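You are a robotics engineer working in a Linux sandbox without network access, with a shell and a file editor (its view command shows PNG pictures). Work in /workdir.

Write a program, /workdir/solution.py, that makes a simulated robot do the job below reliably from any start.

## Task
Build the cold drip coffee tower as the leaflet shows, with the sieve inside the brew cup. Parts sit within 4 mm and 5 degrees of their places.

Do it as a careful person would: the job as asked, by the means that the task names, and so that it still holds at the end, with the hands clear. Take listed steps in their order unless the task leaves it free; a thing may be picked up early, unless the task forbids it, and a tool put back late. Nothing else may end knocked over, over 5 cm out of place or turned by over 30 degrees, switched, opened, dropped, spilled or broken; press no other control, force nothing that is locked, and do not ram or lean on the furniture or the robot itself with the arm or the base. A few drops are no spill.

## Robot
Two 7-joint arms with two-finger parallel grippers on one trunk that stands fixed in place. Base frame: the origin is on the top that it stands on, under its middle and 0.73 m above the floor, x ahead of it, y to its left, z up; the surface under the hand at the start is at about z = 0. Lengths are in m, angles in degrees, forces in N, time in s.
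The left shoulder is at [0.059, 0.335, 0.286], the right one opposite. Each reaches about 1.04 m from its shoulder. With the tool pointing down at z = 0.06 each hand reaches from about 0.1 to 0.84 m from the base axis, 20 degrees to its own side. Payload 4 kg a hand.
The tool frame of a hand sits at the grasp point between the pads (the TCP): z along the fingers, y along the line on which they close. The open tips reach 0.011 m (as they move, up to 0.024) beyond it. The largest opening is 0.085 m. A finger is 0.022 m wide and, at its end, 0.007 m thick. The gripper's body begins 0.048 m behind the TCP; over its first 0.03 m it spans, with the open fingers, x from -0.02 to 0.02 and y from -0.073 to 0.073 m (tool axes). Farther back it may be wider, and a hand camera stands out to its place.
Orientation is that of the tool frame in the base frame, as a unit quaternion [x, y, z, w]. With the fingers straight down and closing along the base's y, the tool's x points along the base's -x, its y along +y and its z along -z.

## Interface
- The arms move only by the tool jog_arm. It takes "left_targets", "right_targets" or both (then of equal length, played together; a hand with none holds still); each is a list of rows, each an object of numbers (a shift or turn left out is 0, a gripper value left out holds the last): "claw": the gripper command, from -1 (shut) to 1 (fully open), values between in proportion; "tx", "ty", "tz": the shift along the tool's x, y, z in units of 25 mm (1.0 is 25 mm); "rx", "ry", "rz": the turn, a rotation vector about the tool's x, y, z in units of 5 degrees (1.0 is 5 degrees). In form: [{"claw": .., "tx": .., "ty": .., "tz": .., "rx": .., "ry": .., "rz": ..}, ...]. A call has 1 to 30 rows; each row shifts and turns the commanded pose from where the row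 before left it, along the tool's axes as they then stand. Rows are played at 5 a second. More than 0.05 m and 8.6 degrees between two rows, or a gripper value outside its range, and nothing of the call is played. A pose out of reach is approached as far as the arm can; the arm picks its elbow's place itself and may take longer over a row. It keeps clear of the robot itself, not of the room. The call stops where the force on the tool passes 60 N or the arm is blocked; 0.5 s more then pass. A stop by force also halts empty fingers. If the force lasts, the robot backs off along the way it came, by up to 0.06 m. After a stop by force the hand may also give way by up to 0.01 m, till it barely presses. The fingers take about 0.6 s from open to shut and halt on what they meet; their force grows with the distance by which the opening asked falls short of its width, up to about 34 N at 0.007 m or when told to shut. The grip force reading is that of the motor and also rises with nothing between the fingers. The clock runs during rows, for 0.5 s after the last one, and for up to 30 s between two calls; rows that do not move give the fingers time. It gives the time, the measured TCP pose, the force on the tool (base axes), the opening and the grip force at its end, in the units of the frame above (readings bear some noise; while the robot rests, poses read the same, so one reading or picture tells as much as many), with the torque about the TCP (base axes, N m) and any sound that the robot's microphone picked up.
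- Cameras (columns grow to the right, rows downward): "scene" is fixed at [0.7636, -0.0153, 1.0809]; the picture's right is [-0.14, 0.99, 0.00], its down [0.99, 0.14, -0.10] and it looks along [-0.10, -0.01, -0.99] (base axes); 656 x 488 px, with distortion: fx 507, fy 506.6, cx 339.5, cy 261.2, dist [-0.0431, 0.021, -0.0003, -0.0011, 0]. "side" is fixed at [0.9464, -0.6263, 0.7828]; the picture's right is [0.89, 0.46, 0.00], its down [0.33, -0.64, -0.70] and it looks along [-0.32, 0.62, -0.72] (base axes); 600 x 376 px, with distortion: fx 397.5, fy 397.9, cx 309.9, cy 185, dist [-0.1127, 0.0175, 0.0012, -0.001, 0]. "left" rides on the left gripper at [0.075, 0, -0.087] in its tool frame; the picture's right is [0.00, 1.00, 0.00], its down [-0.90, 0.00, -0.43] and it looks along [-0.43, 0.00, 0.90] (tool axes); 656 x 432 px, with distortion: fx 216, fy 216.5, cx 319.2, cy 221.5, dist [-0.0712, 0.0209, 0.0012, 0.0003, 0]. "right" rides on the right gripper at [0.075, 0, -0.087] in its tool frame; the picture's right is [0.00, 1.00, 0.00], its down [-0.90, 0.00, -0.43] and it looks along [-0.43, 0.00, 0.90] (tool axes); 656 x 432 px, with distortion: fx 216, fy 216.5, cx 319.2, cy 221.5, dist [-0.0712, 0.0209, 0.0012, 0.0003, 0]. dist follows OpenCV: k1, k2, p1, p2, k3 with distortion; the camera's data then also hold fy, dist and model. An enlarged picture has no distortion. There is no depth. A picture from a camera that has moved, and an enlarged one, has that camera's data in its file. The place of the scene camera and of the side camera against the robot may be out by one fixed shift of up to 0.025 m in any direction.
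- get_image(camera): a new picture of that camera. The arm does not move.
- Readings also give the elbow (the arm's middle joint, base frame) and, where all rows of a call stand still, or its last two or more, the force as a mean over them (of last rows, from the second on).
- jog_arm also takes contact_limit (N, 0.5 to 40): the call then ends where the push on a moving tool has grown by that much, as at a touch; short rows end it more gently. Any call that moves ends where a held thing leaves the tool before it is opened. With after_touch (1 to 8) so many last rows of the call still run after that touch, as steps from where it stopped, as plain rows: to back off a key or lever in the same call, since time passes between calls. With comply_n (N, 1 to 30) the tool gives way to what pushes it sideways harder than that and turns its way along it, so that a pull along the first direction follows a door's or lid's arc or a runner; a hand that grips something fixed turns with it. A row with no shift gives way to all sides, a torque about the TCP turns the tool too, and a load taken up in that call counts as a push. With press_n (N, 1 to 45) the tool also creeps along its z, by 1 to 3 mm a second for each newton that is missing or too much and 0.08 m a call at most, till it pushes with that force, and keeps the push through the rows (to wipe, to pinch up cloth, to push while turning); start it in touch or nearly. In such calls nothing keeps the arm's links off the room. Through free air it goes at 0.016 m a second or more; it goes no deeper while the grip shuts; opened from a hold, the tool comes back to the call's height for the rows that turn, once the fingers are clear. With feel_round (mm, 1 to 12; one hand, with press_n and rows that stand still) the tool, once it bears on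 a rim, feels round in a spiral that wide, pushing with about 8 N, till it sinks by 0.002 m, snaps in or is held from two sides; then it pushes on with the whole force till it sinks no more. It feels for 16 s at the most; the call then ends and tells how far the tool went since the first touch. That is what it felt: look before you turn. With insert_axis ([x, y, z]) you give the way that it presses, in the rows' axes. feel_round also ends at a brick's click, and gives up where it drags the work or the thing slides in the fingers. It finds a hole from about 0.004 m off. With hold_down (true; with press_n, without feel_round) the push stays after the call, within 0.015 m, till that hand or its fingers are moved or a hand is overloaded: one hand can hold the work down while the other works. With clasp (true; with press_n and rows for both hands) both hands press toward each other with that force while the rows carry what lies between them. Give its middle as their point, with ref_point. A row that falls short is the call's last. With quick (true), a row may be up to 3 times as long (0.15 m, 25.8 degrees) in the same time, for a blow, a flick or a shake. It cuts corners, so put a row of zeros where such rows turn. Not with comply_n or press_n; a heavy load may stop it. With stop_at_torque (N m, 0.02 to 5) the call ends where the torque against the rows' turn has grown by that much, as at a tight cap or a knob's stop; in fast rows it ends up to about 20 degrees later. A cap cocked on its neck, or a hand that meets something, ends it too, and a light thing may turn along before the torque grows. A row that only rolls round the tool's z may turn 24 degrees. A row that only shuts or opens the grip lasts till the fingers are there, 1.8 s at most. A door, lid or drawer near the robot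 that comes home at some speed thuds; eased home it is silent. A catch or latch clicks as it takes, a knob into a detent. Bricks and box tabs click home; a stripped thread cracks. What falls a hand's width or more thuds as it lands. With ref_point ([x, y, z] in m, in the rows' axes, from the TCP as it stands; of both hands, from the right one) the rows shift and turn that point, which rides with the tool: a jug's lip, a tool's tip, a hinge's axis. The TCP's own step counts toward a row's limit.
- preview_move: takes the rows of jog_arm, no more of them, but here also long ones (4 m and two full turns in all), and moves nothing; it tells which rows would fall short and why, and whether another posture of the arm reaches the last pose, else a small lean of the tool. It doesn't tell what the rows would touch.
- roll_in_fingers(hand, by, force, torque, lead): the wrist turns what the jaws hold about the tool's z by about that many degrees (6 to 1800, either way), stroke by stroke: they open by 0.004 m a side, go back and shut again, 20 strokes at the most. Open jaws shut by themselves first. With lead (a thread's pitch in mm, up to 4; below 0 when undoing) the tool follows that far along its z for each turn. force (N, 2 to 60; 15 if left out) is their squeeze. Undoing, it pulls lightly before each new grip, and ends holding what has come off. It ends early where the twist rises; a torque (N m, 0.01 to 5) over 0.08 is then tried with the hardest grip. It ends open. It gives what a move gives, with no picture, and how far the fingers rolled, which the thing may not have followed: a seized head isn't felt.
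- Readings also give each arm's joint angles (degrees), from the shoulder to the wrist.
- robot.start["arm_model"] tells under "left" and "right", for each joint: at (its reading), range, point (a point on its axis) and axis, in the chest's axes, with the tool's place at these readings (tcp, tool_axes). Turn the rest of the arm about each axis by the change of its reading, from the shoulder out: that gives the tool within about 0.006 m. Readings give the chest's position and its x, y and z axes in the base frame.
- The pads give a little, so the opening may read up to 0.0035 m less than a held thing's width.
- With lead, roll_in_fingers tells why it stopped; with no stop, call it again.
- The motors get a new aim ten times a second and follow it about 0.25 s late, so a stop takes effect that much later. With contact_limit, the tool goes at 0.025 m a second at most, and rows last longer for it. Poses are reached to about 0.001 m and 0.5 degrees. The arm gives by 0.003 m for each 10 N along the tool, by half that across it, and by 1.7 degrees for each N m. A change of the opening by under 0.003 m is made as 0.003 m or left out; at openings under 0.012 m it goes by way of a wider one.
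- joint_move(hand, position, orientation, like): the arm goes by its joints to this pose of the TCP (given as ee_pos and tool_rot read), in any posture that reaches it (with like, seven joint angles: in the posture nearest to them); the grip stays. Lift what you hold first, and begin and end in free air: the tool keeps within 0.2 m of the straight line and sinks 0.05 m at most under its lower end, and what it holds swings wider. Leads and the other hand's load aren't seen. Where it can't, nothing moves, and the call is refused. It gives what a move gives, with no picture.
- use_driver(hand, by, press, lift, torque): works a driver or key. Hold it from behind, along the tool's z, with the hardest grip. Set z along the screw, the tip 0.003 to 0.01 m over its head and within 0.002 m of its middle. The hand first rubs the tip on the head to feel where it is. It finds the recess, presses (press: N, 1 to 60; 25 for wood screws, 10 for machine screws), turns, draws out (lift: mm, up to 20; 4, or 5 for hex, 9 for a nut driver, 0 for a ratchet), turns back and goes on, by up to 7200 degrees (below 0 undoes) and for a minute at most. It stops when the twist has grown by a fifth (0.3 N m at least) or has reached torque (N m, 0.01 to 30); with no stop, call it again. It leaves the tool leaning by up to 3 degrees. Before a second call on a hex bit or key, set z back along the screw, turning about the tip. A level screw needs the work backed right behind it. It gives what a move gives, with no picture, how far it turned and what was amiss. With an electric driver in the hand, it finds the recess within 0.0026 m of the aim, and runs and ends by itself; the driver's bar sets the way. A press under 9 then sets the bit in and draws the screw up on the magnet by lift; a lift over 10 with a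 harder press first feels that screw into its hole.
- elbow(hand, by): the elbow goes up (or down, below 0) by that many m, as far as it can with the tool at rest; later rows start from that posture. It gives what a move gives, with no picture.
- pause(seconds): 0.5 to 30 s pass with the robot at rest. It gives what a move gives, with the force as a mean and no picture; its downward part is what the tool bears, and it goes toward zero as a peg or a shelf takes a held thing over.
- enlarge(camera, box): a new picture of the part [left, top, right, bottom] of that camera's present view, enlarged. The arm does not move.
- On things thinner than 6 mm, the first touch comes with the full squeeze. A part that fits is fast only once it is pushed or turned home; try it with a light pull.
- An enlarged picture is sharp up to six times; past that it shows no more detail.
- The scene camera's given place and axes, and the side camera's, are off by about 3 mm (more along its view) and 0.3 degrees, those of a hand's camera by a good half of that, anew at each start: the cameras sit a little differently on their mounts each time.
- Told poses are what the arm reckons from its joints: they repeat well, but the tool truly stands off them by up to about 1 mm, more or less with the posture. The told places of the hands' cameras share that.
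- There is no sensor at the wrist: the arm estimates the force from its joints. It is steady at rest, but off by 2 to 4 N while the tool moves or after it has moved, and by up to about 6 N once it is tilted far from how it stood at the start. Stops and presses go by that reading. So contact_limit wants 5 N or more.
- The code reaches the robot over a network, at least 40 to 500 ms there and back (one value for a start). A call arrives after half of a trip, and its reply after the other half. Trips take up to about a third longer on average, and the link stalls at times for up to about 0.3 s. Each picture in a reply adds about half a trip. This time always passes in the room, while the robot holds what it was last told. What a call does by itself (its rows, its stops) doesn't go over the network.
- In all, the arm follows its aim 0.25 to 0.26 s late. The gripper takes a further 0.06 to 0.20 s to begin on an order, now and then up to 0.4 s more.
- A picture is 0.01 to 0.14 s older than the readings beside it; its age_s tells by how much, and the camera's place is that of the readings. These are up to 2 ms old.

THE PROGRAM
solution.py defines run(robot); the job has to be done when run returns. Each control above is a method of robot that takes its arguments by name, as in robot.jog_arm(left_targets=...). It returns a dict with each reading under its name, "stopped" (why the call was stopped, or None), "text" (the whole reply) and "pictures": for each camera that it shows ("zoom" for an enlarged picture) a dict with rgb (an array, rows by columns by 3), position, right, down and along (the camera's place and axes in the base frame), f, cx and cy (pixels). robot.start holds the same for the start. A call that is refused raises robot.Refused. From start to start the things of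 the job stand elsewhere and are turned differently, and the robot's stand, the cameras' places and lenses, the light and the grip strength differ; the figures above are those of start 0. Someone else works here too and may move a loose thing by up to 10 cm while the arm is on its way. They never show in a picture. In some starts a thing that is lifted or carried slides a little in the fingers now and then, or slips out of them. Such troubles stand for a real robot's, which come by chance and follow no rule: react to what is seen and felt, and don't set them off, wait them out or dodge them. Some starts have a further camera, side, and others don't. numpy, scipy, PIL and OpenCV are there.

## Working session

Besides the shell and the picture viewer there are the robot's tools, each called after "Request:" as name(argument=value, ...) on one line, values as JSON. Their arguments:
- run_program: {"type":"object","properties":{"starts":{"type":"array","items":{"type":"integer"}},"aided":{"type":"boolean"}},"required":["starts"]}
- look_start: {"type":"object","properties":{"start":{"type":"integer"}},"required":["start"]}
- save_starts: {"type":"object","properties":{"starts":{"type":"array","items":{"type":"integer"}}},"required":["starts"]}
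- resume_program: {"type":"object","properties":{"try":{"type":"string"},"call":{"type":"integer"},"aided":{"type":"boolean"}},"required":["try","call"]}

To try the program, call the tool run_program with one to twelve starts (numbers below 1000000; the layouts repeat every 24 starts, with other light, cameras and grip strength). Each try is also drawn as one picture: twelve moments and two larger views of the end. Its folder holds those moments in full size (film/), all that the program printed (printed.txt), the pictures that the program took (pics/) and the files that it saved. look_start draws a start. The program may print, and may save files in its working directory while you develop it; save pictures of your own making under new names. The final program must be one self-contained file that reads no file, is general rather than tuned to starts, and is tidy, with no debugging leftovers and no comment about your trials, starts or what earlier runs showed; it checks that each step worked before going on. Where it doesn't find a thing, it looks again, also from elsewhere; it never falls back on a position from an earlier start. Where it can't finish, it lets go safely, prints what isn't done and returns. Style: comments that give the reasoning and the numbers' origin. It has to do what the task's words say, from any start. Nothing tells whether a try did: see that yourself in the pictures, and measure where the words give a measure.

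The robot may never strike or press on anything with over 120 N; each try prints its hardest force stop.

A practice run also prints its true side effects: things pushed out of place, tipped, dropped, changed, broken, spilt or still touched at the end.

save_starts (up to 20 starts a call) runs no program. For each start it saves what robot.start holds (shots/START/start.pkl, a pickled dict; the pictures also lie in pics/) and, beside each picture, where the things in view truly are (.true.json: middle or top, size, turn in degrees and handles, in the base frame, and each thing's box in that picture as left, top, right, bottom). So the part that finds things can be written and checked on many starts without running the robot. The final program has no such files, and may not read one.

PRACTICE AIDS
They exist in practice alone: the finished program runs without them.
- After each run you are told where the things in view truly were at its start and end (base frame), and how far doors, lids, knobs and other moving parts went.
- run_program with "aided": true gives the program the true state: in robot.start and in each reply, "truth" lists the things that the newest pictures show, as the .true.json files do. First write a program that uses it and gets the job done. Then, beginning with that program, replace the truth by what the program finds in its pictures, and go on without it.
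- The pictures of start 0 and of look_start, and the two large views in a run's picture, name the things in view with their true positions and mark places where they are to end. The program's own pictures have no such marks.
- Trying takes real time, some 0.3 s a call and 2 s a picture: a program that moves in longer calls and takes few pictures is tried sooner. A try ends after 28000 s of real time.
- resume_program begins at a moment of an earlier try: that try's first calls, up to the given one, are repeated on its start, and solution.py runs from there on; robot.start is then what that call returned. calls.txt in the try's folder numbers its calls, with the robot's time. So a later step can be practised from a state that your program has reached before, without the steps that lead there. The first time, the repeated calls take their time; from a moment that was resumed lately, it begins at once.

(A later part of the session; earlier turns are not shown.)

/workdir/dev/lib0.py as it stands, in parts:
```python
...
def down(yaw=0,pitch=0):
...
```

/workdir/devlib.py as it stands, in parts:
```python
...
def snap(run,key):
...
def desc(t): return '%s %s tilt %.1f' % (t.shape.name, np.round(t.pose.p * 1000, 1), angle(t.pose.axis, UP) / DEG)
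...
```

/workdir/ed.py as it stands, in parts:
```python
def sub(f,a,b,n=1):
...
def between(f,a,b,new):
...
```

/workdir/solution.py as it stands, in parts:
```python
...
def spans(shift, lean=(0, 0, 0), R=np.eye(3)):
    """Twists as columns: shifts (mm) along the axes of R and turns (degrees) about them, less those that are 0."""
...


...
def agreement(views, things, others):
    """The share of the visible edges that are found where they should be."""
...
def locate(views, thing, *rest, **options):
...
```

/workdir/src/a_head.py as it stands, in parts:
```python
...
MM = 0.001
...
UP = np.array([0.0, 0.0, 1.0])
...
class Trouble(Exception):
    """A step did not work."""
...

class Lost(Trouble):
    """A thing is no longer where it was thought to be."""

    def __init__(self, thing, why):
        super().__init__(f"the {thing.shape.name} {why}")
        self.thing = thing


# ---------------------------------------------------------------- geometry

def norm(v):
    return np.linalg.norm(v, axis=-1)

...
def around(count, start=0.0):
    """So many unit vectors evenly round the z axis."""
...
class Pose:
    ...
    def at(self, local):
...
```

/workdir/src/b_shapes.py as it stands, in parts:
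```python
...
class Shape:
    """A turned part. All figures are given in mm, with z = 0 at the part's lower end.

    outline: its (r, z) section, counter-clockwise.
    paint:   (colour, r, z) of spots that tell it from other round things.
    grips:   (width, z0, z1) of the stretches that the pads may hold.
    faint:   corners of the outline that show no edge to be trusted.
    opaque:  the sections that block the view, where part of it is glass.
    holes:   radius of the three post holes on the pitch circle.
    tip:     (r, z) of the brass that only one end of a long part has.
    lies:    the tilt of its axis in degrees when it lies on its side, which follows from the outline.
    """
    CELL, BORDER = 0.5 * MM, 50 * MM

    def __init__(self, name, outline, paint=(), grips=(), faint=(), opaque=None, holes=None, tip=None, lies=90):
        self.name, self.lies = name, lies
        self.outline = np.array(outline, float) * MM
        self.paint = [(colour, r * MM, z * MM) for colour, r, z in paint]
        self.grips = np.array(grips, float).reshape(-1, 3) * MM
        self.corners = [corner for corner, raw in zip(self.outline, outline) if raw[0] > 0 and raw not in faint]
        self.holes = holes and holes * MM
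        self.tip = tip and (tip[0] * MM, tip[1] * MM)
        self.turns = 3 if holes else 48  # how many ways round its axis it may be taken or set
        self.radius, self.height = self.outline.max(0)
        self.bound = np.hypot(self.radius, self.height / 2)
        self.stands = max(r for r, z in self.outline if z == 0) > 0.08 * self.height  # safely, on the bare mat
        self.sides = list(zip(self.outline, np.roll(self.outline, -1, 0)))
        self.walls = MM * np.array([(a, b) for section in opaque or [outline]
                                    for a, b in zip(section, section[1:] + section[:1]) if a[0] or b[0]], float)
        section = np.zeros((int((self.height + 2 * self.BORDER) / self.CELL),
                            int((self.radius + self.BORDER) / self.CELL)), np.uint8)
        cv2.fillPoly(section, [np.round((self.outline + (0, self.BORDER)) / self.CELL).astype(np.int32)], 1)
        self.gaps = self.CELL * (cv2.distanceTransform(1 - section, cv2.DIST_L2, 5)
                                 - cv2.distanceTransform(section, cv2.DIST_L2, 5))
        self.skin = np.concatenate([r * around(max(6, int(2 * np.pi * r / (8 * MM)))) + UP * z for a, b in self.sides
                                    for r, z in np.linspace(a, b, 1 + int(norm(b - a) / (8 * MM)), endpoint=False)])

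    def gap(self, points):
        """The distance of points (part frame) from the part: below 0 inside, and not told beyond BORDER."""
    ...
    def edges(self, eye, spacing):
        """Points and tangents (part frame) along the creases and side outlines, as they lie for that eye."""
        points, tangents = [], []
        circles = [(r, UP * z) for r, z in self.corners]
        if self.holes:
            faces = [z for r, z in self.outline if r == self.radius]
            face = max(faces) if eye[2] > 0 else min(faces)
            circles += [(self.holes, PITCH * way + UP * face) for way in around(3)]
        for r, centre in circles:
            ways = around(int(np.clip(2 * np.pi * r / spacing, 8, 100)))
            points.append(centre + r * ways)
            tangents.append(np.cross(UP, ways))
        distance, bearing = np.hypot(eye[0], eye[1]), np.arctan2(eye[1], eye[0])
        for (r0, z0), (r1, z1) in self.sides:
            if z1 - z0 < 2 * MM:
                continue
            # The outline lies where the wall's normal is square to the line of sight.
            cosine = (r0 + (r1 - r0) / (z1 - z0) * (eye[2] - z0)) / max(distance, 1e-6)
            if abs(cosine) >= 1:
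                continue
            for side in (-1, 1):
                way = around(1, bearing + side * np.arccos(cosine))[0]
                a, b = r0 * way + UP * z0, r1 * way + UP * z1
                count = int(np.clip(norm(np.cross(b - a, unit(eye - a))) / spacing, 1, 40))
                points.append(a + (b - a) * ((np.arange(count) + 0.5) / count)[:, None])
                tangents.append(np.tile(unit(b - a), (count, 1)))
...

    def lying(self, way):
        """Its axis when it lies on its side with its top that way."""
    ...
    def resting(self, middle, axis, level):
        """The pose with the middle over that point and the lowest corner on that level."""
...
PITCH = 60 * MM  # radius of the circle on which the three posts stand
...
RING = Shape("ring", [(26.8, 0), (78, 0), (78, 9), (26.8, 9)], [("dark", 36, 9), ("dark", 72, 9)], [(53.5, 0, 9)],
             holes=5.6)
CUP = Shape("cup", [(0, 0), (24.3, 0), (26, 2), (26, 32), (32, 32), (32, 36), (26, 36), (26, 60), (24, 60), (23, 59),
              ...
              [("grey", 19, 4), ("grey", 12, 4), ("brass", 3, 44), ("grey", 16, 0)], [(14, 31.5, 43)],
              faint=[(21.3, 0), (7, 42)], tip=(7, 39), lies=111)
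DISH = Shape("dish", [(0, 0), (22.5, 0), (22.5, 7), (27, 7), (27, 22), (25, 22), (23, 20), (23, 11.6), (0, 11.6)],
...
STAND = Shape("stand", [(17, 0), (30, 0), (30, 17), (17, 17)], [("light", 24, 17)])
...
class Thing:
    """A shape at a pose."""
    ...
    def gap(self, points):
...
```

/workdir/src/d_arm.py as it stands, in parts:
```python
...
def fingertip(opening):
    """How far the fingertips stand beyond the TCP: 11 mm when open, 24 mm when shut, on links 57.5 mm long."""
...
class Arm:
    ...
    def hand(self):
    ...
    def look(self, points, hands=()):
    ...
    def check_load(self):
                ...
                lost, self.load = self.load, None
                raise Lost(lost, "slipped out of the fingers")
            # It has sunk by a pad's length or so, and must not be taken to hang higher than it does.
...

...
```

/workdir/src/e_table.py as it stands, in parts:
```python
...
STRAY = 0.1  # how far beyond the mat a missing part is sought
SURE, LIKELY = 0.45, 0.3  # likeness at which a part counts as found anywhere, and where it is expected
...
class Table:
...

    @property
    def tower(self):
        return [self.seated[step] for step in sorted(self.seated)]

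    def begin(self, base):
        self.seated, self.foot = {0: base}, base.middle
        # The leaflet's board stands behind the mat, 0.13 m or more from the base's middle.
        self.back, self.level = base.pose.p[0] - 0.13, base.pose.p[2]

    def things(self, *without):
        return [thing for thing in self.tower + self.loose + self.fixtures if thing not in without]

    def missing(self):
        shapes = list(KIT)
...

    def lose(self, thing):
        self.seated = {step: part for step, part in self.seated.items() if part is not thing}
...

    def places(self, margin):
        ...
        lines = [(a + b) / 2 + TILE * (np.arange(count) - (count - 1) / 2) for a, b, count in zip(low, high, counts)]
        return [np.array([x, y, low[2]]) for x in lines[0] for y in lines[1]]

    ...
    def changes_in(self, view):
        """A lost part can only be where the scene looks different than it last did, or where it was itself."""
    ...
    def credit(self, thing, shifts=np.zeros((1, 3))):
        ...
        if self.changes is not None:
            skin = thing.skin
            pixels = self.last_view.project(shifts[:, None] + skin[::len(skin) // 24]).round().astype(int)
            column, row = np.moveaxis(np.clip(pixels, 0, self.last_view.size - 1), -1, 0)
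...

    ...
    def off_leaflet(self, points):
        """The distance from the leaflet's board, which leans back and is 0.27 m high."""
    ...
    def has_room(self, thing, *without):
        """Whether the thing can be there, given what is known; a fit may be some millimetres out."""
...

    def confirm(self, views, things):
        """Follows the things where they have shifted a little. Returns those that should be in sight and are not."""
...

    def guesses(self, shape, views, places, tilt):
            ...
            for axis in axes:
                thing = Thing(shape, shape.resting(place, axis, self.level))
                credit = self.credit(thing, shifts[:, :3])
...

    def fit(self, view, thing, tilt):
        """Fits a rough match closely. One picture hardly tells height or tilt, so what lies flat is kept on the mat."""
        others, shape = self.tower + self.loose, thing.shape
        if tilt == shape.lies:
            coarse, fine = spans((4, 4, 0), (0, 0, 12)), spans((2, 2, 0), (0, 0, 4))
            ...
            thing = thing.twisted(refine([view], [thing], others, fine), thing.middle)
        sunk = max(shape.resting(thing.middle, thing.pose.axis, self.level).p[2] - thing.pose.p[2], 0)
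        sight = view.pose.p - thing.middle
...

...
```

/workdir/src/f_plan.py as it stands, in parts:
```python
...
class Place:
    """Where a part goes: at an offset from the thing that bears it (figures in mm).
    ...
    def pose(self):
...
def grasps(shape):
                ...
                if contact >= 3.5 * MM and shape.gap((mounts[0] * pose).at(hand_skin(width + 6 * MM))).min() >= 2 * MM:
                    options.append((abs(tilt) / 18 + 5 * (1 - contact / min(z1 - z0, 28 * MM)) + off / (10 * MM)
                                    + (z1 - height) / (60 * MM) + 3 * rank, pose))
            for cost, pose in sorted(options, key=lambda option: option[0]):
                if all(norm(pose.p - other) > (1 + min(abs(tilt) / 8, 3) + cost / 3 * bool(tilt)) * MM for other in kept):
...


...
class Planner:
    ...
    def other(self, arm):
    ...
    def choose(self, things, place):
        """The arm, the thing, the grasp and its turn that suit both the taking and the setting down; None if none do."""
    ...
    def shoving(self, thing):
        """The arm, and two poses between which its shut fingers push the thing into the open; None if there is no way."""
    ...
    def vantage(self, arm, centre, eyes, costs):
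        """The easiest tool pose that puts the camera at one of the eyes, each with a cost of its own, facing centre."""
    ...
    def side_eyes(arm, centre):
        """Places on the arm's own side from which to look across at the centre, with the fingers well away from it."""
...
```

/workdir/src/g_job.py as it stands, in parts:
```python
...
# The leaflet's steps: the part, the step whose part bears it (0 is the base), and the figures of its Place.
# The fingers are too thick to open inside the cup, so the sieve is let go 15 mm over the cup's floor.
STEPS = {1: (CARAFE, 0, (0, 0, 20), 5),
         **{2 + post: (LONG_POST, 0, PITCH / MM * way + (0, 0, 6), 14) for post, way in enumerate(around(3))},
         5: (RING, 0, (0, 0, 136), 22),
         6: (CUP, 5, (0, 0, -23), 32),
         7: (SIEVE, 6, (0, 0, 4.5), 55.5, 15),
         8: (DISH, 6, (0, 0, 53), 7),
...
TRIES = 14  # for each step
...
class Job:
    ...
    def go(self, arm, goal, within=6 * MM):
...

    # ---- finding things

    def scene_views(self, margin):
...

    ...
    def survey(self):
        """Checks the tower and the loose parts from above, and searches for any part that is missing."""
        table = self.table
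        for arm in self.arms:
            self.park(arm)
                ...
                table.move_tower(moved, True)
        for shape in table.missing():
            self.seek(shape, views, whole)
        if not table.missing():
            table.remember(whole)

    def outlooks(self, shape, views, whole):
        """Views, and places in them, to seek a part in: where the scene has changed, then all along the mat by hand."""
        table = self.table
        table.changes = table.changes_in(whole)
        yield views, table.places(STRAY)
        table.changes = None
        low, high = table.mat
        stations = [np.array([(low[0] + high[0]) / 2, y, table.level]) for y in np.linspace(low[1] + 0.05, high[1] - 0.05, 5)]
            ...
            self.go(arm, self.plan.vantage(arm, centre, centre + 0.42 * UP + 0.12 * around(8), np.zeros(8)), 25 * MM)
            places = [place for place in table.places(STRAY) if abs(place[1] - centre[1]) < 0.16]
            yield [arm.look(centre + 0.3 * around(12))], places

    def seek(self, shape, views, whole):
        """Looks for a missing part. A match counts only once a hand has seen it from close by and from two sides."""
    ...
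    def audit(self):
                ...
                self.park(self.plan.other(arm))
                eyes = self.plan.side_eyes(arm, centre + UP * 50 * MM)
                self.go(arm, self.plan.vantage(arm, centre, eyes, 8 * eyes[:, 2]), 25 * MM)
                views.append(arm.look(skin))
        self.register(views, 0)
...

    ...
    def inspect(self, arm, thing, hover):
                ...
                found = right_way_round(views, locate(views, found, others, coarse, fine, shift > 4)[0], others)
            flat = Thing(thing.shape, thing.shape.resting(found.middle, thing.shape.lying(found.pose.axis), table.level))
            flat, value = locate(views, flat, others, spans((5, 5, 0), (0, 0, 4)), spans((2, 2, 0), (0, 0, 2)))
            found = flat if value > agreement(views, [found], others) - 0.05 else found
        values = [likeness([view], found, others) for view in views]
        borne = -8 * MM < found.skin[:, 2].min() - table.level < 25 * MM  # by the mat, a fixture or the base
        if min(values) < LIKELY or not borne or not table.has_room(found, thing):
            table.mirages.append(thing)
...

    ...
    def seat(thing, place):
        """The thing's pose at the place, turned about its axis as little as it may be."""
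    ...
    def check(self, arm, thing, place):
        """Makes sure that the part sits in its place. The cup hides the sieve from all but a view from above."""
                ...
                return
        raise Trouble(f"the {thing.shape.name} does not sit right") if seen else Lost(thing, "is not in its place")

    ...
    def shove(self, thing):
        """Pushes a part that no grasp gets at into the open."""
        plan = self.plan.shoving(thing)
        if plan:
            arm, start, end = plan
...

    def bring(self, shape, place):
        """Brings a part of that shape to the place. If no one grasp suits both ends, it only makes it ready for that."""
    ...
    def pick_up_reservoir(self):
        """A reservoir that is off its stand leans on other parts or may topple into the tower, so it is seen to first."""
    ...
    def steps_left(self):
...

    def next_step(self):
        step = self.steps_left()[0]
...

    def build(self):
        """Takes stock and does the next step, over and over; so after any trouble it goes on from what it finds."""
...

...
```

```bash
cd /workdir; cat > e1.py <<'EOF'
from ed import *
# ---- a slip may harm the tower
sub('a_head.py', '''        self.thing = thing

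''', '''        self.thing = thing


class Slipped(Lost, Upset):
    """A thing has fallen out of the hand, perhaps onto the tower."""

''')
sub('d_arm.py', 'raise Lost(lost, "slipped out of the fingers")', 'raise Slipped(lost, "slipped out of the fingers")')

# ---- deeper holds
sub('b_shapes.py', '''    faint:   corners''', '''    deeper:  how far the pads are to reach below a stretch so short that a slide of a few mm would drop the part.
    faint:   corners''')
sub('b_shapes.py', 'grips=(), faint=(), opaque=None, holes=None, tip=None, lies=90):\n        self.name, self.lies = name, lies',
    'grips=(), deeper=0, faint=(), opaque=None, holes=None, tip=None, lies=90):\n        self.name, self.deeper, self.lies = name, deeper * MM, lies')
sub('b_shapes.py', '             holes=5.6)', '             deeper=5.5, holes=5.6)')
sub('b_shapes.py', '              faint=[(21.3, 0), (7, 42)], tip=(7, 39), lies=111)', '              deeper=6, faint=[(21.3, 0), (7, 42)], tip=(7, 39), lies=111)')
sub('f_plan.py', '''                    options.append((abs(tilt) / 18 + 5 * (1 - contact / min(z1 - z0, 28 * MM)) + off / (10 * MM)
                                    + (z1 - height) / (60 * MM) + 3 * rank, pose))
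''', '''                    shallow = np.clip(height - 13 * MM - z0 + shape.deeper, 0, shape.deeper) if abs(tilt) < 20 else 0
                    options.append((abs(tilt) / 18 + 5 * (1 - contact / min(z1 - z0, 28 * MM)) + off / (10 * MM)
                                    + shallow / (4 * MM) + (z1 - height) / (60 * MM) + 3 * rank, pose))
''')
sub('g_job.py', '''# The fingers are too thick to open inside the cup, so the sieve is let go 15 mm over the cup's floor.''',
    '''# Only the fingers' last 6 mm are thin enough to open in the cup, so the sieve is let go half way down the cup's bore.''')
sub('g_job.py', '(0, 0, 4.5), 55.5, 15)', '(0, 0, 4.5), 55.5, 28.5)')

# ---- parts that lie on the tower
sub('e_table.py', '''    def begin(self, base):''', '''    @property
    def deck(self):
        """The middle of the tower's highest floor, where a part that slips out over the tower may come to lie."""
        floor = [part for part in self.tower if part.shape.holes][-1]
        return floor.pose.at(UP * floor.shape.faces[1])

    def on_deck(self, point):
        return bool(self.seated) and norm((point - self.deck)[:2]) < RING.radius and point[2] > self.deck[2] - 10 * MM

    def level_under(self, point):
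        return self.deck[2] if self.on_deck(point) else self.level

    def begin(self, base):''')
sub('b_shapes.py', '''        self.bound = np.hypot(''', '''        self.faces = sorted(z for r, z in self.outline if r == self.radius)  # of its widest stretch
        self.bound = np.hypot(''')
sub('b_shapes.py', '''            faces = [z for r, z in self.outline if r == self.radius]
            face = max(faces) if eye[2] > 0 else min(faces)
            circles += [(self.holes, PITCH * way + UP * face) for way in around(3)]''',
'''            circles += [(self.holes, PITCH * way + UP * self.faces[int(eye[2] > 0)]) for way in around(3)]''')
sub('e_table.py', 'return [np.array([x, y, low[2]]) for x in lines[0] for y in lines[1]]', 'return [np.array([x, y, self.level]) for x in lines[0] for y in lines[1]]')
sub('e_table.py', 'thing = Thing(shape, shape.resting(place, axis, self.level))', 'thing = Thing(shape, shape.resting(place, axis, place[2]))')
sub('e_table.py', '''        others, shape = self.tower + self.loose, thing.shape
''', '''        others, shape, level = self.tower + self.loose, thing.shape, self.level_under(thing.middle)
''')
sub('e_table.py', 'thing.pose.axis, self.level).p[2] - thing.pose.p[2], 0)', 'thing.pose.axis, level).p[2] - thing.pose.p[2], 0)')
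sub('e_table.py', 'so what lies flat is kept on the mat."""', 'so what lies flat is kept level."""')
between('e_table.py', '        skin = thing.skin\n        # A part may stand in a fixture', '    def confirm(', '''        skin, bottom = thing.skin, thing.skin[:, 2].min()
        if self.on_deck(thing.middle):
            borne = min(part.gap(skin).min() for part in self.tower) < 5 * MM
        else:
            borne = -8 * MM < bottom - self.level < 25 * MM  # by the mat, a fixture or the base's rim
        # A part may stand in a fixture or on the deck, and the leaflet is full of pictures of the parts.
        others = [other for other in self.things(*without) if thing.shape is STAND or other not in self.fixtures]
        skin = skin[skin[:, 2] > bottom + 5 * MM * self.on_deck(thing.middle) - MM]
        return borne and self.off_leaflet(thing.middle) > 0 and all(
            np.mean(other.gap(skin) < 1 * MM) < 0.15 and other.gap(thing.middle) > -3 * MM
            and norm(other.middle - thing.middle) > 15 * MM for other in others)

''')
sub('g_job.py', '''        """Views, and places in them, to seek a part in: where the scene has changed, then all along the mat by hand."""
        table = self.table
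        table.changes = table.changes_in(whole)
        yield views, table.places(STRAY)
''', '''        """Views, and places in them, to seek a part in: where the scene has changed, then all along the mat by hand."""
        table = self.table
        places = [*table.places(STRAY), *table.deck + 40 * MM * around(4)]
        table.changes = table.changes_in(whole)
        yield views, places
''')
sub('g_job.py', '''            places = [place for place in table.places(STRAY) if abs(place[1] - centre[1]) < 0.16]
            yield [arm.look(centre + 0.3 * around(12))], places
''', '''            yield [arm.look(centre + 0.3 * around(12))], [place for place in places if abs(place[1] - centre[1]) < 0.16]
''')
sub('g_job.py', '''        for shape in table.missing():
            self.seek(shape, views, whole)
''', '''        for shape in table.missing():
            if not self.dropped_in(shape):
                self.seek(shape, views, whole)
''')
sub('g_job.py', '''    def outlooks(self''', '''    def dropped_in(self, shape):
        """A part that was lost over its place may have dropped right into it. Tells whether it is found there."""
        table, step = self.table, self.steps_left()[0]
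        place = self.place(step)
        if STEPS[step][0] is not shape or norm((table.lost.get(shape, UP) - place.pose.p)[:2]) > 50 * MM:
            return False
        thing = Thing(shape, place.pose)
        for arm in self.arms:
            self.face(arm, thing.middle)
        table.loose.append(thing)
        try:
            self.check(min(self.arms, key=lambda arm: bool(arm.load)), thing, place)
            table.seat(step, thing)
        except Askew:
            pass  # it stays a loose part, and is taken out again
        except Trouble:
            table.loose.remove(thing)
            return False
        return True

    def outlooks(self''')
sub('g_job.py', '''                eyes = self.plan.side_eyes(arm, centre + UP * 50 * MM)
                self.go(arm, self.plan.vantage(arm, centre, eyes, 8 * eyes[:, 2]), 25 * MM)
''', '''                self.face(arm, centre)
''')
sub('g_job.py', '''    # ---- finding things
''', '''    def face(self, arm, centre):
        """Goes to where the hand's camera looks across at that point of the tower from the arm's own side."""
        eyes = self.plan.side_eyes(arm, centre + UP * 50 * MM)
        self.go(arm, self.plan.vantage(arm, centre, eyes, 8 * eyes[:, 2]), 25 * MM)

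    # ---- finding things
''')
sub('a_head.py', '''class Lost(Trouble):''', '''class Askew(Trouble):
    """A part is at its place, but does not sit right in it."""


class Lost(Trouble):''')
sub('g_job.py', 'raise Trouble(f"the {thing.shape.name} does not sit right") if seen', 'raise Askew(f"the {thing.shape.name} does not sit right") if seen')
sub('e_table.py', '''    def lose(self, thing):''', '''    def seat(self, step, thing):
        self.loose.remove(thing)
        self.seated[step] = thing

    def lose(self, thing):''')
between('g_job.py', '    def next_step(self):', '    def build(self):', '''    def place(self, step):
        _, support, *figures = STEPS[step]
        return Place(self.table.seated[support], *figures)

    def next_step(self):
        step = self.steps_left()[0]
        if step <= 5 and self.failures < TRIES - 3:  # before the first ring roofs it in
            self.pick_up_reservoir()
        self.table.seat(step, self.bring(STEPS[step][0], self.place(step)))

''')
between('g_job.py', '            flat = Thing(thing.shape, thing.shape.resting(found.middle', '        values = [likeness', '''            # At rest it most likely lies flat or stands, and a round part looks much the same upside down.
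            least, level = agreement(views, [found], others) - 0.05, table.level_under(found.middle)
            for rest in [Thing(shape, shape.resting(found.middle, axis, level)) for axis in (shape.lying(found.pose.axis), UP)]:
                rest, value = locate(views, rest, others, spans((5, 5, 0), (0, 0, 4)), spans((2, 2, 0), (0, 0, 2)))
                if value > least:
                    found, least = rest, value
''')
sub('g_job.py', '''        table = self.table
        asides =''', '''        table, shape = self.table, thing.shape
        asides =''')
sub('g_job.py', '''        borne = -8 * MM < found.skin[:, 2].min() - table.level < 25 * MM  # by the mat, a fixture or the base
        if min(values) < LIKELY or not borne or not table.has_room(found, thing):''', '''        if min(values) < LIKELY or not table.has_room(found, thing):''')
sub('g_job.py', '''        plan = self.plan.shoving(thing)
''', '''        plan = not self.table.on_deck(thing.middle) and self.plan.shoving(thing)
''')
EOF
python e1.py; ./mk.sh; awk 'length>128{print FILENAME": "FNR": "length}' solution.py; cp old/final_b.py solution.py
cat > t66.py <<'EOF'
from devlib import *
job=snap('048_start275','step4'); job.searches=0; T=job.table
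for run,key,step in (('048_start275','step4',5),('048_start275','step6',7),('048_start275','step11',12)):
    job=snap(run,key); T=job.table; shape=STEPS[step][0]; t0=time.time()
    c=job.plan.choose([t for t in T.loose if t.shape is shape],job.place(step))
    print(step,c[0].name,desc(c[1]),c[2].pose.p*1000,'tips',(c[2].pose.at(UP*fingertip(c[2].width))[2]*1000).round(1),c[2].slack,c[2].cost,'%.1fs'%(time.time()-t0),'deck',T.deck)
EOF
python t66.py
```

```text
5 left ring [525.1 392.1   8. ] tilt 0.0 [25.625  44.3838 18.9293] tips -1.5 0.008 1.577777777777778 0.2s deck [0.5506 0.0748 0.028 ]
7 right sieve [ 713.3 -127.4    8. ] tilt 0.0 [ 3.5514  0.     53.2901] tips 30.6 0.008 1.1972222222222242 1.0s deck [0.5499 0.075  0.153 ]
12 right ring [ 524.8 -246.4    8. ] tilt 0.0 [25.625  44.3838 18.9293] tips -1.5 0.008 1.577777777777778 0.2s deck [0.5501 0.0746 0.153 ]
```

```bash
cd /workdir && md5sum solution.py old/final_b.py old/final_c.py && ls && wc -l src/*.py && ls runs 2>/dev/null | tail -5
```

```text
e4dde3b7e1672606578945470a8ace19  solution.py
e4dde3b7e1672606578945470a8ace19  old/final_b.py
84eba1f646e6c60ec686d95e7b247cb7  old/final_c.py
__pycache__
bench.py
cal9.pkl
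dev
devlib.py
drift.py
e1.py
ed.py
fitm.py
meas1.py
mk.sh
mont.py
none.txt
old
pics
res.py
runs
shots
showpk.py
sl.py
sm.py
solution.py
src
start0
sum.py
sum2.py
sz.py
t1.py
t10.py
t11.py
t12.py
t13.py
t14.py
t15.py
t16.py
t17.py
t18.py
t19.py
t2.py
t20.py
t21.py
t22.py
t23.py
t24.py
t25.py
t26.py
t27.py
t28.py
t29.py
t3.py
t30.py
t31.py
t32.py
t33.py
t34.py
t35.py
t36.py
t37.py
t38.py
t39.py
t4.py
t40.py
t41.py
t42.py
t43.py
t44.py
t45.py
t46.py
t47.py
t48.py
t5.py
t50.py
t51.py
t52.py
t53.py
t54.py
t55.py
t6.py
t60.py
t61.py
t62.py
t63.py
t64.py
t65.py
t66.py
t7.py
t8.py
t9.py
   144 src/a_head.py
   204 src/b_shapes.py
   409 src/c_vision.py
   228 src/d_arm.py
   254 src/e_table.py
   292 src/f_plan.py
   633 src/g_job.py
  2164 total
051_start305
051_start306
051_start307
051_start308
052_start304
```

```bash
cd /workdir && cp -r src old/src_053pre && cat src/a_head.py src/b_shapes.py
```

```text
"""Builds the cold drip coffee tower, in the order of the leaflet's steps.

Every part is a turned shape of known size, so it is found and measured by laying its edges on those in the pictures.
The scene camera finds the parts and keeps track of them. The hands' cameras, calibrated on the tower's base, measure a
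part before it is gripped, and again against the tower while one hand holds it and the other watches from the side.
The joints leave under 1 mm of play, so each part is lined up by sight and lowered slowly, with a stop at a touch.

Stock is taken anew before each step. A part that has been moved, has slipped or has toppled is sought and taken again.
Lengths are in m and angles in radians, except where a docstring or a factor MM or DEG says otherwise.
"""
import contextlib
import functools
import itertools

import cv2
import numpy as np
from scipy.spatial.transform import Rotation

MM = 0.001
DEG = np.pi / 180
UP = np.array([0.0, 0.0, 1.0])
HANDS = ("left", "right")


class Trouble(Exception):
    """A step did not work."""


class Upset(Trouble):
    """Something has happened that may have harmed the tower."""


class Hopeless(Trouble):
    """To go on would do no good, or would only knock down what is left of the tower."""


class Askew(Trouble):
    """A part is at its place, but does not sit right in it."""


class Lost(Trouble):
    """A thing is no longer where it was thought to be."""

    def __init__(self, thing, why):
        super().__init__(f"the {thing.shape.name} {why}")
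        self.thing = thing


class Slipped(Lost, Upset):
    """A thing has fallen out of the hand, perhaps onto the tower."""


# ---------------------------------------------------------------- geometry

def norm(v):
    return np.linalg.norm(v, axis=-1)


def dot(a, b):
    return np.sum(a * b, -1)


def unit(v):
    v = np.asarray(v, float)
    return v / np.maximum(norm(v), 1e-12)[..., None]


def turn(vector):
    """The matrix of a rotation vector (radians)."""
    return Rotation.from_rotvec(vector).as_matrix()


def turn_between(a, b):
    """The rotation vector, in the axes of a, that takes orientation a to b."""
    return Rotation.from_matrix(np.swapaxes(a, -1, -2) @ b).as_rotvec()


def angle(a, b):
    return np.arccos(np.clip(dot(unit(a), unit(b)), -1, 1))


def swing(a, b):
    """The shortest rotation vector that takes direction a to b."""
    return unit(np.cross(a, b)) * angle(a, b)


def frame_on(axis, hint=(0.01, 0.0, 1.0)):
    """A frame with its z along axis and its x as near to hint as it can be: upward, or else ahead."""
    z = unit(axis)
    x = np.asarray(hint, float) - z * (z @ hint)
    x = unit(x if norm(x) > 1e-3 else np.cross(z, (0.3, 0.9, 0.1)))
    return np.stack([x, np.cross(z, x), z], 1)


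def around(count, start=0.0):
    """So many unit vectors evenly round the z axis."""
    t = start + np.arange(count) * 2 * np.pi / count
    return np.stack([np.cos(t), np.sin(t), 0 * t], 1)


class Pose:
    """A place p and an orientation R, or a whole stack of them; a * b is b as seen from a's parent."""

    def __init__(self, p, R=np.eye(3)):
        p, R = np.array(p, float), np.array(R, float)
        stack = np.broadcast_shapes(p.shape[:-1], R.shape[:-2])
        self.p, self.R = np.broadcast_to(p, stack + (3,)), np.broadcast_to(R, stack + (3, 3))

    def __mul__(self, other):
        return Pose(self.p + np.einsum("...ij,...j->...i", self.R, other.p), self.R @ other.R)

    def __getitem__(self, index):
        return Pose(self.p[index], self.R[index])

    @property
    def axis(self):
        return self.R[..., 2]

    def inverse(self):
        return Pose(-self.R.T @ self.p, self.R.T)

    def at(self, local):
        return np.asarray(local) @ np.swapaxes(self.R, -1, -2) + (self.p if self.p.ndim == 1 else self.p[:, None])

    def local(self, points):
        return (np.asarray(points) - self.p) @ self.R

    def shifted(self, by):
        return Pose(self.p + by, self.R)

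    def raised_to(self, z):
        return self.shifted(UP * (z - self.p[2]))

    def twisted(self, twist, about):
        """Turned about that point by the rotation vector twist[3:], then shifted by twist[:3]."""
        R = turn(twist[3:])
        return Pose(about + R @ (self.p - about) + twist[:3], R @ self.R)


def spins(count):
    """So many turns evenly round the z axis."""
    return Pose(np.zeros(3), turn(np.outer(np.arange(count) * 2 * np.pi / count, UP)))


# ---------------------------------------------------------------- the parts

class Shape:
    """A turned part. All figures are given in mm, with z = 0 at the part's lower end.

    outline: its (r, z) section, counter-clockwise.
    paint:   (colour, r, z) of spots that tell it from other round things.
    grips:   (width, z0, z1) of the stretches that the pads may hold.
    deeper:  how far the pads are to reach below a stretch so short that a slide of a few mm would drop the part.
    faint:   corners of the outline that show no edge to be trusted.
    opaque:  the sections that block the view, where part of it is glass.
    holes:   radius of the three post holes on the pitch circle.
    tip:     (r, z) of the brass that only one end of a long part has.
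    lies:    the tilt of its axis in degrees when it lies on its side, which follows from the outline.
    """
    CELL, BORDER = 0.5 * MM, 50 * MM

    def __init__(self, name, outline, paint=(), grips=(), deeper=0, faint=(), opaque=None, holes=None, tip=None, lies=90):
        self.name, self.deeper, self.lies = name, deeper * MM, lies
        self.outline = np.array(outline, float) * MM
        self.paint = [(colour, r * MM, z * MM) for colour, r, z in paint]
        self.grips = np.array(grips, float).reshape(-1, 3) * MM
        self.corners = [corner for corner, raw in zip(self.outline, outline) if raw[0] > 0 and raw not in faint]
        self.holes = holes and holes * MM
        self.tip = tip and (tip[0] * MM, tip[1] * MM)
        self.turns = 3 if holes else 48  # how many ways round its axis it may be taken or set
        self.radius, self.height = self.outline.max(0)
        self.faces = sorted(z for r, z in self.outline if r == self.radius)  # of its widest stretch
        self.bound = np.hypot(self.radius, self.height / 2)
        self.stands = max(r for r, z in self.outline if z == 0) > 0.08 * self.height  # safely, on the bare mat
        self.sides = list(zip(self.outline, np.roll(self.outline, -1, 0)))
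        self.walls = MM * np.array([(a, b) for section in opaque or [outline]
                                    for a, b in zip(section, section[1:] + section[:1]) if a[0] or b[0]], float)
        section = np.zeros((int((self.height + 2 * self.BORDER) / self.CELL),
                            int((self.radius + self.BORDER) / self.CELL)), np.uint8)
        cv2.fillPoly(section, [np.round((self.outline + (0, self.BORDER)) / self.CELL).astype(np.int32)], 1)
        self.gaps = self.CELL * (cv2.distanceTransform(1 - section, cv2.DIST_L2, 5)
                                 - cv2.distanceTransform(section, cv2.DIST_L2, 5))
        self.skin = np.concatenate([r * around(max(6, int(2 * np.pi * r / (8 * MM)))) + UP * z for a, b in self.sides
                                    for r, z in np.linspace(a, b, 1 + int(norm(b - a) / (8 * MM)), endpoint=False)])

    def gap(self, points):
        """The distance of points (part frame) from the part: below 0 inside, and not told beyond BORDER."""
        rows = np.clip((points[..., 2] + self.BORDER) / self.CELL + 0.5, 0, self.gaps.shape[0] - 1)
        columns = np.minimum(np.hypot(points[..., 0], points[..., 1]) / self.CELL + 0.5, self.gaps.shape[1] - 1)
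        return self.gaps[rows.astype(int), columns.astype(int)]

    def blocks(self, points, eye):
        """Which points (part frame) the part hides from the eye."""
        hidden = np.zeros(len(points), bool)
        way = unit(eye - points)
        near = norm(np.cross(UP * self.height / 2 - points, way)) < self.bound
        p, d = points[near].T[..., None], way[near].T[..., None]
        # Each wall lies on the cone dz * r = level + dr * z, which a ray meets at the roots of a quadratic.
        (r0, z0), (dr, dz) = self.walls[:, 0].T, (self.walls[:, 1] - self.walls[:, 0]).T
        level = dz * r0 + dr * (p[2] - z0)
        a = dz ** 2 * (d[0] ** 2 + d[1] ** 2) - (dr * d[2]) ** 2 + 1e-30
        b = dz ** 2 * (p[0] * d[0] + p[1] * d[1]) - dr * d[2] * level
        c = dz ** 2 * (p[0] ** 2 + p[1] ** 2) - level ** 2
        for sign in (-1, 1):
            t = (sign * np.sqrt(np.maximum(b * b - a * c, 0)) - b) / a
            q = p + t * d
            r, z = np.hypot(q[0], q[1]) - r0, q[2] - z0
            along, across = (r * dr + z * dz) / (dr ** 2 + dz ** 2), (r * dz - z * dr) / np.hypot(dr, dz)
            hidden[near] |= ((t > 0.3 * MM) & (along > 0) & (along < 1) & (np.abs(across) < 0.005 * MM)).any(1)
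        return hidden

    def edges(self, eye, spacing):
        """Points and tangents (part frame) along the creases and side outlines, as they lie for that eye."""
        points, tangents = [], []
        circles = [(r, UP * z) for r, z in self.corners]
        if self.holes:
            circles += [(self.holes, PITCH * way + UP * self.faces[int(eye[2] > 0)]) for way in around(3)]
        for r, centre in circles:
            ways = around(int(np.clip(2 * np.pi * r / spacing, 8, 100)))
            points.append(centre + r * ways)
            tangents.append(np.cross(UP, ways))
        distance, bearing = np.hypot(eye[0], eye[1]), np.arctan2(eye[1], eye[0])
        for (r0, z0), (r1, z1) in self.sides:
            if z1 - z0 < 2 * MM:
                continue
            # The outline lies where the wall's normal is square to the line of sight.
            cosine = (r0 + (r1 - r0) / (z1 - z0) * (eye[2] - z0)) / max(distance, 1e-6)
            if abs(cosine) >= 1:
                continue
            for side in (-1, 1):
                way = around(1, bearing + side * np.arccos(cosine))[0]
                a, b = r0 * way + UP * z0, r1 * way + UP * z1
                count = int(np.clip(norm(np.cross(b - a, unit(eye - a))) / spacing, 1, 40))
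                points.append(a + (b - a) * ((np.arange(count) + 0.5) / count)[:, None])
                tangents.append(np.tile(unit(b - a), (count, 1)))
        return np.concatenate(points), np.concatenate(tangents)

    def lying(self, way):
        """Its axis when it lies on its side with its top that way."""
        return unit(way * (1, 1, 0)) * np.sin(self.lies * DEG) + UP * np.cos(self.lies * DEG)

    def resting(self, middle, axis, level):
        """The pose with the middle over that point and the lowest corner on that level."""
        pose = Pose(np.asarray(middle) - unit(axis) * self.height / 2, frame_on(axis))
        lowest = np.min(self.outline[:, 1] * pose.axis[2] - self.outline[:, 0] * np.hypot(*pose.axis[:2]))
        return pose.shifted(UP * (level - lowest - pose.p[2]))


# The sizes were measured on enlarged pictures of the parts.
PITCH = 60 * MM  # radius of the circle on which the three posts stand
BASE = Shape("base", [(0, 0), (80, 0), (80, 20), (37.2, 20), (37.2, 25), (34.4, 25), (31.4, 22), (31.4, 20), (0, 20)],
             [("dark", 50, 20), ("dark", 72, 20), ("dark", 15, 20)], faint=[(80, 0), (31.4, 22)], holes=6.4)
CARAFE = Shape("carafe", [(0, 0), (27.5, 0), (30, 3), (30, 50.5), (23, 66.5), (23, 82), (19, 82), (19, 66.5), (0, 66.5)],
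               [("black", 21, 82), ("black", 21, 66.5)], [(46, 66.5, 82), (60, 3, 50.5)], faint=[(27.5, 0), (30, 3)],
               opaque=[[(19, 66.5), (23, 66.5), (23, 82), (19, 82)]])
LONG_POST = Shape("long post", [(0, 0), (4, 0), (6, 3), (6, 14), (11, 14), (11, 130), (4.9, 130), (4.9, 146),
                                (2.7, 152), (0, 152)],
                  [("light", 11, 40), ("light", 11, 75), ("light", 11, 110), ("light", 9, 130)], [(22, 14, 130)],
                  faint=[(6, 3), (4.9, 146)], tip=(4.9, 148))
# The flat pad in a ring's hole bears on its two edges, which makes the rim 2.3 mm wider to hold.
RING = Shape("ring", [(26.8, 0), (78, 0), (78, 9), (26.8, 9)], [("dark", 36, 9), ("dark", 72, 9)], [(53.5, 0, 9)],
             deeper=5.5, holes=5.6)
CUP = Shape("cup", [(0, 0), (24.3, 0), (26, 2), (26, 32), (32, 32), (32, 36), (26, 36), (26, 60), (24, 60), (23, 59),
                    (23, 4.5), (0, 4.5)],
            [("grey", 29, 36), ("grey", 25, 60), ("grey", 12, 4.5), ("grey", 12, 0)], [(52, 36, 60)],
            faint=[(24.3, 0), (23, 59)], lies=79)
SIEVE = Shape("sieve", [(0, 0), (21.3, 0), (22, 0.8), (22, 3.6), (20, 4), (3, 4), (3, 31.5), (7, 31.5), (7, 42), (6, 44),
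                        (0, 44)],
              [("grey", 19, 4), ("grey", 12, 4), ("brass", 3, 44), ("grey", 16, 0)], [(14, 31.5, 43)],
              deeper=6, faint=[(21.3, 0), (7, 42)], tip=(7, 39), lies=111)
DISH = Shape("dish", [(0, 0), (22.5, 0), (22.5, 7), (27, 7), (27, 22), (25, 22), (23, 20), (23, 11.6), (0, 11.6)],
             [("grey", 26, 22), ("grey", 4, 11.6), ("grey", 21, 11.6), ("grey", 16, 0)], [(54, 7, 22)],
             faint=[(22.5, 0), (23, 20)])
SHORT_POST = Shape("short post", [(0, 15), (5.2, 15), (5.2, 2), (6.7, 0), (11, 0), (11, 85), (4.5, 85), (4.5, 94),
                                  (2.5, 99), (0, 99)],
                   [("dark", 11, 20), ("dark", 11, 45), ("dark", 11, 70), ("dark", 9, 85)], [(22, 0, 85)],
                   faint=[(5.2, 15), (5.2, 2), (4.5, 94)], tip=(4.5, 92))
SPOUT = [(0, 0), (3, 0), (5, 5), (5, 15.4), (22, 15.4), (26, 19.5), (26, 29), (30, 29), (30, 33)]
RESERVOIR = Shape("reservoir", SPOUT + [(30, 104), (27, 104), (27, 33), (0, 33)],
                  [("blue", 26, 40), ("blue", 26, 70), ("blue", 26, 100), ("blue", 14, 33)], [(60, 33, 104)],
                  faint=[(5, 5), (26, 19.5), (27, 33)], opaque=[SPOUT + [(0, 33)]], tip=(5, 8))
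LID = Shape("lid", [(3.5, 0), (24.7, 0), (26.5, 2.5), (26.5, 7), (30, 7), (30, 19), (5.6, 19), (3.5, 16.5)],
            [("light", 11, 19), ("light", 24, 19), ("light", 11, 0), ("light", 21, 0)], [(60, 7, 19)], faint=[(26.5, 2.5)])
ROD = Shape("rod", [(0, 0), (1, 0), (3, 6), (3, 81), (7.8, 81), (7.8, 96), (6.8, 97), (0, 97)],
            [("brass", 4, 97), ("light", 7.8, 89)], [(16, 81, 97), (6, 6, 81)], faint=[(1, 0), (3, 6)],
            tip=(7.8, 90), lies=86.3)
STAND = Shape("stand", [(17, 0), (30, 0), (30, 17), (17, 17)], [("light", 24, 17)])
# What the parts are laid out on counts only as something to keep off, so these sizes are rounded up.
RACK = Shape("rack", [(0, 0), (32, 0), (32, 14.5), (0, 14.5)])
PEG = Shape("peg", [(0, 0), (6, 0), (6, 14), (0, 14)])
BLOCK = Shape("block", [(0, 0), (22, 0), (22, 30), (0, 30)])
BARS = Shape("bars", [(31, 0), (73, 0), (73, 9), (31, 9)])


class Thing:
    """A shape at a pose."""

    def __init__(self, shape, pose):
        self.shape, self.pose = shape, pose

    @property
    def middle(self):
        return self.pose.at(UP * self.shape.height / 2)

    @property
    def skin(self):
        return self.pose.at(self.shape.skin)

    @property
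    def silhouette(self):
        """Points 3 mm apart along its edges, as they lie for an eye high over it."""
        return self.pose.at(self.shape.edges(self.pose.local(self.middle + UP), 3 * MM)[0])

    def box(self, margin):
        """The low and high corners of a box round the thing."""
        axis = self.pose.axis
        half = np.abs(axis) * self.shape.height / 2 + np.sqrt(np.maximum(1 - axis ** 2, 0)) * self.shape.radius + margin
        return self.middle - half, self.middle + half

    def surroundings(self, margin):
        """The thing's outside, pushed out by the margin."""
        skin = self.skin
        return skin + margin * unit(skin - self.middle)

    @property
    def upright(self):
        return angle(self.pose.axis, UP) < 8 * DEG

    def matches(self, other):
        """Whether the other is the same shape at much the same pose."""
        return (other.shape is self.shape and norm(self.middle - other.middle) < 12 * MM
                and angle(self.pose.axis, other.pose.axis) < 25 * DEG)

    def gap(self, points):
        return self.shape.gap(self.pose.local(points))

    def blocks(self, points, eye):
        return self.shape.blocks(self.pose.local(points), self.pose.local(eye))

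    def twisted(self, twist, about):
        return Thing(self.shape, self.pose.twisted(twist, about))

    def reversed(self):
        """The thing end for end, with its longest wall where it is now."""
        a, b = max(self.shape.sides, key=lambda side: side[1][1] - side[0][1])
        return self.twisted(np.r_[0, 0, 0, self.pose.R[:, 0] * np.pi], self.pose.at(UP * (a[1] + b[1]) / 2))
```

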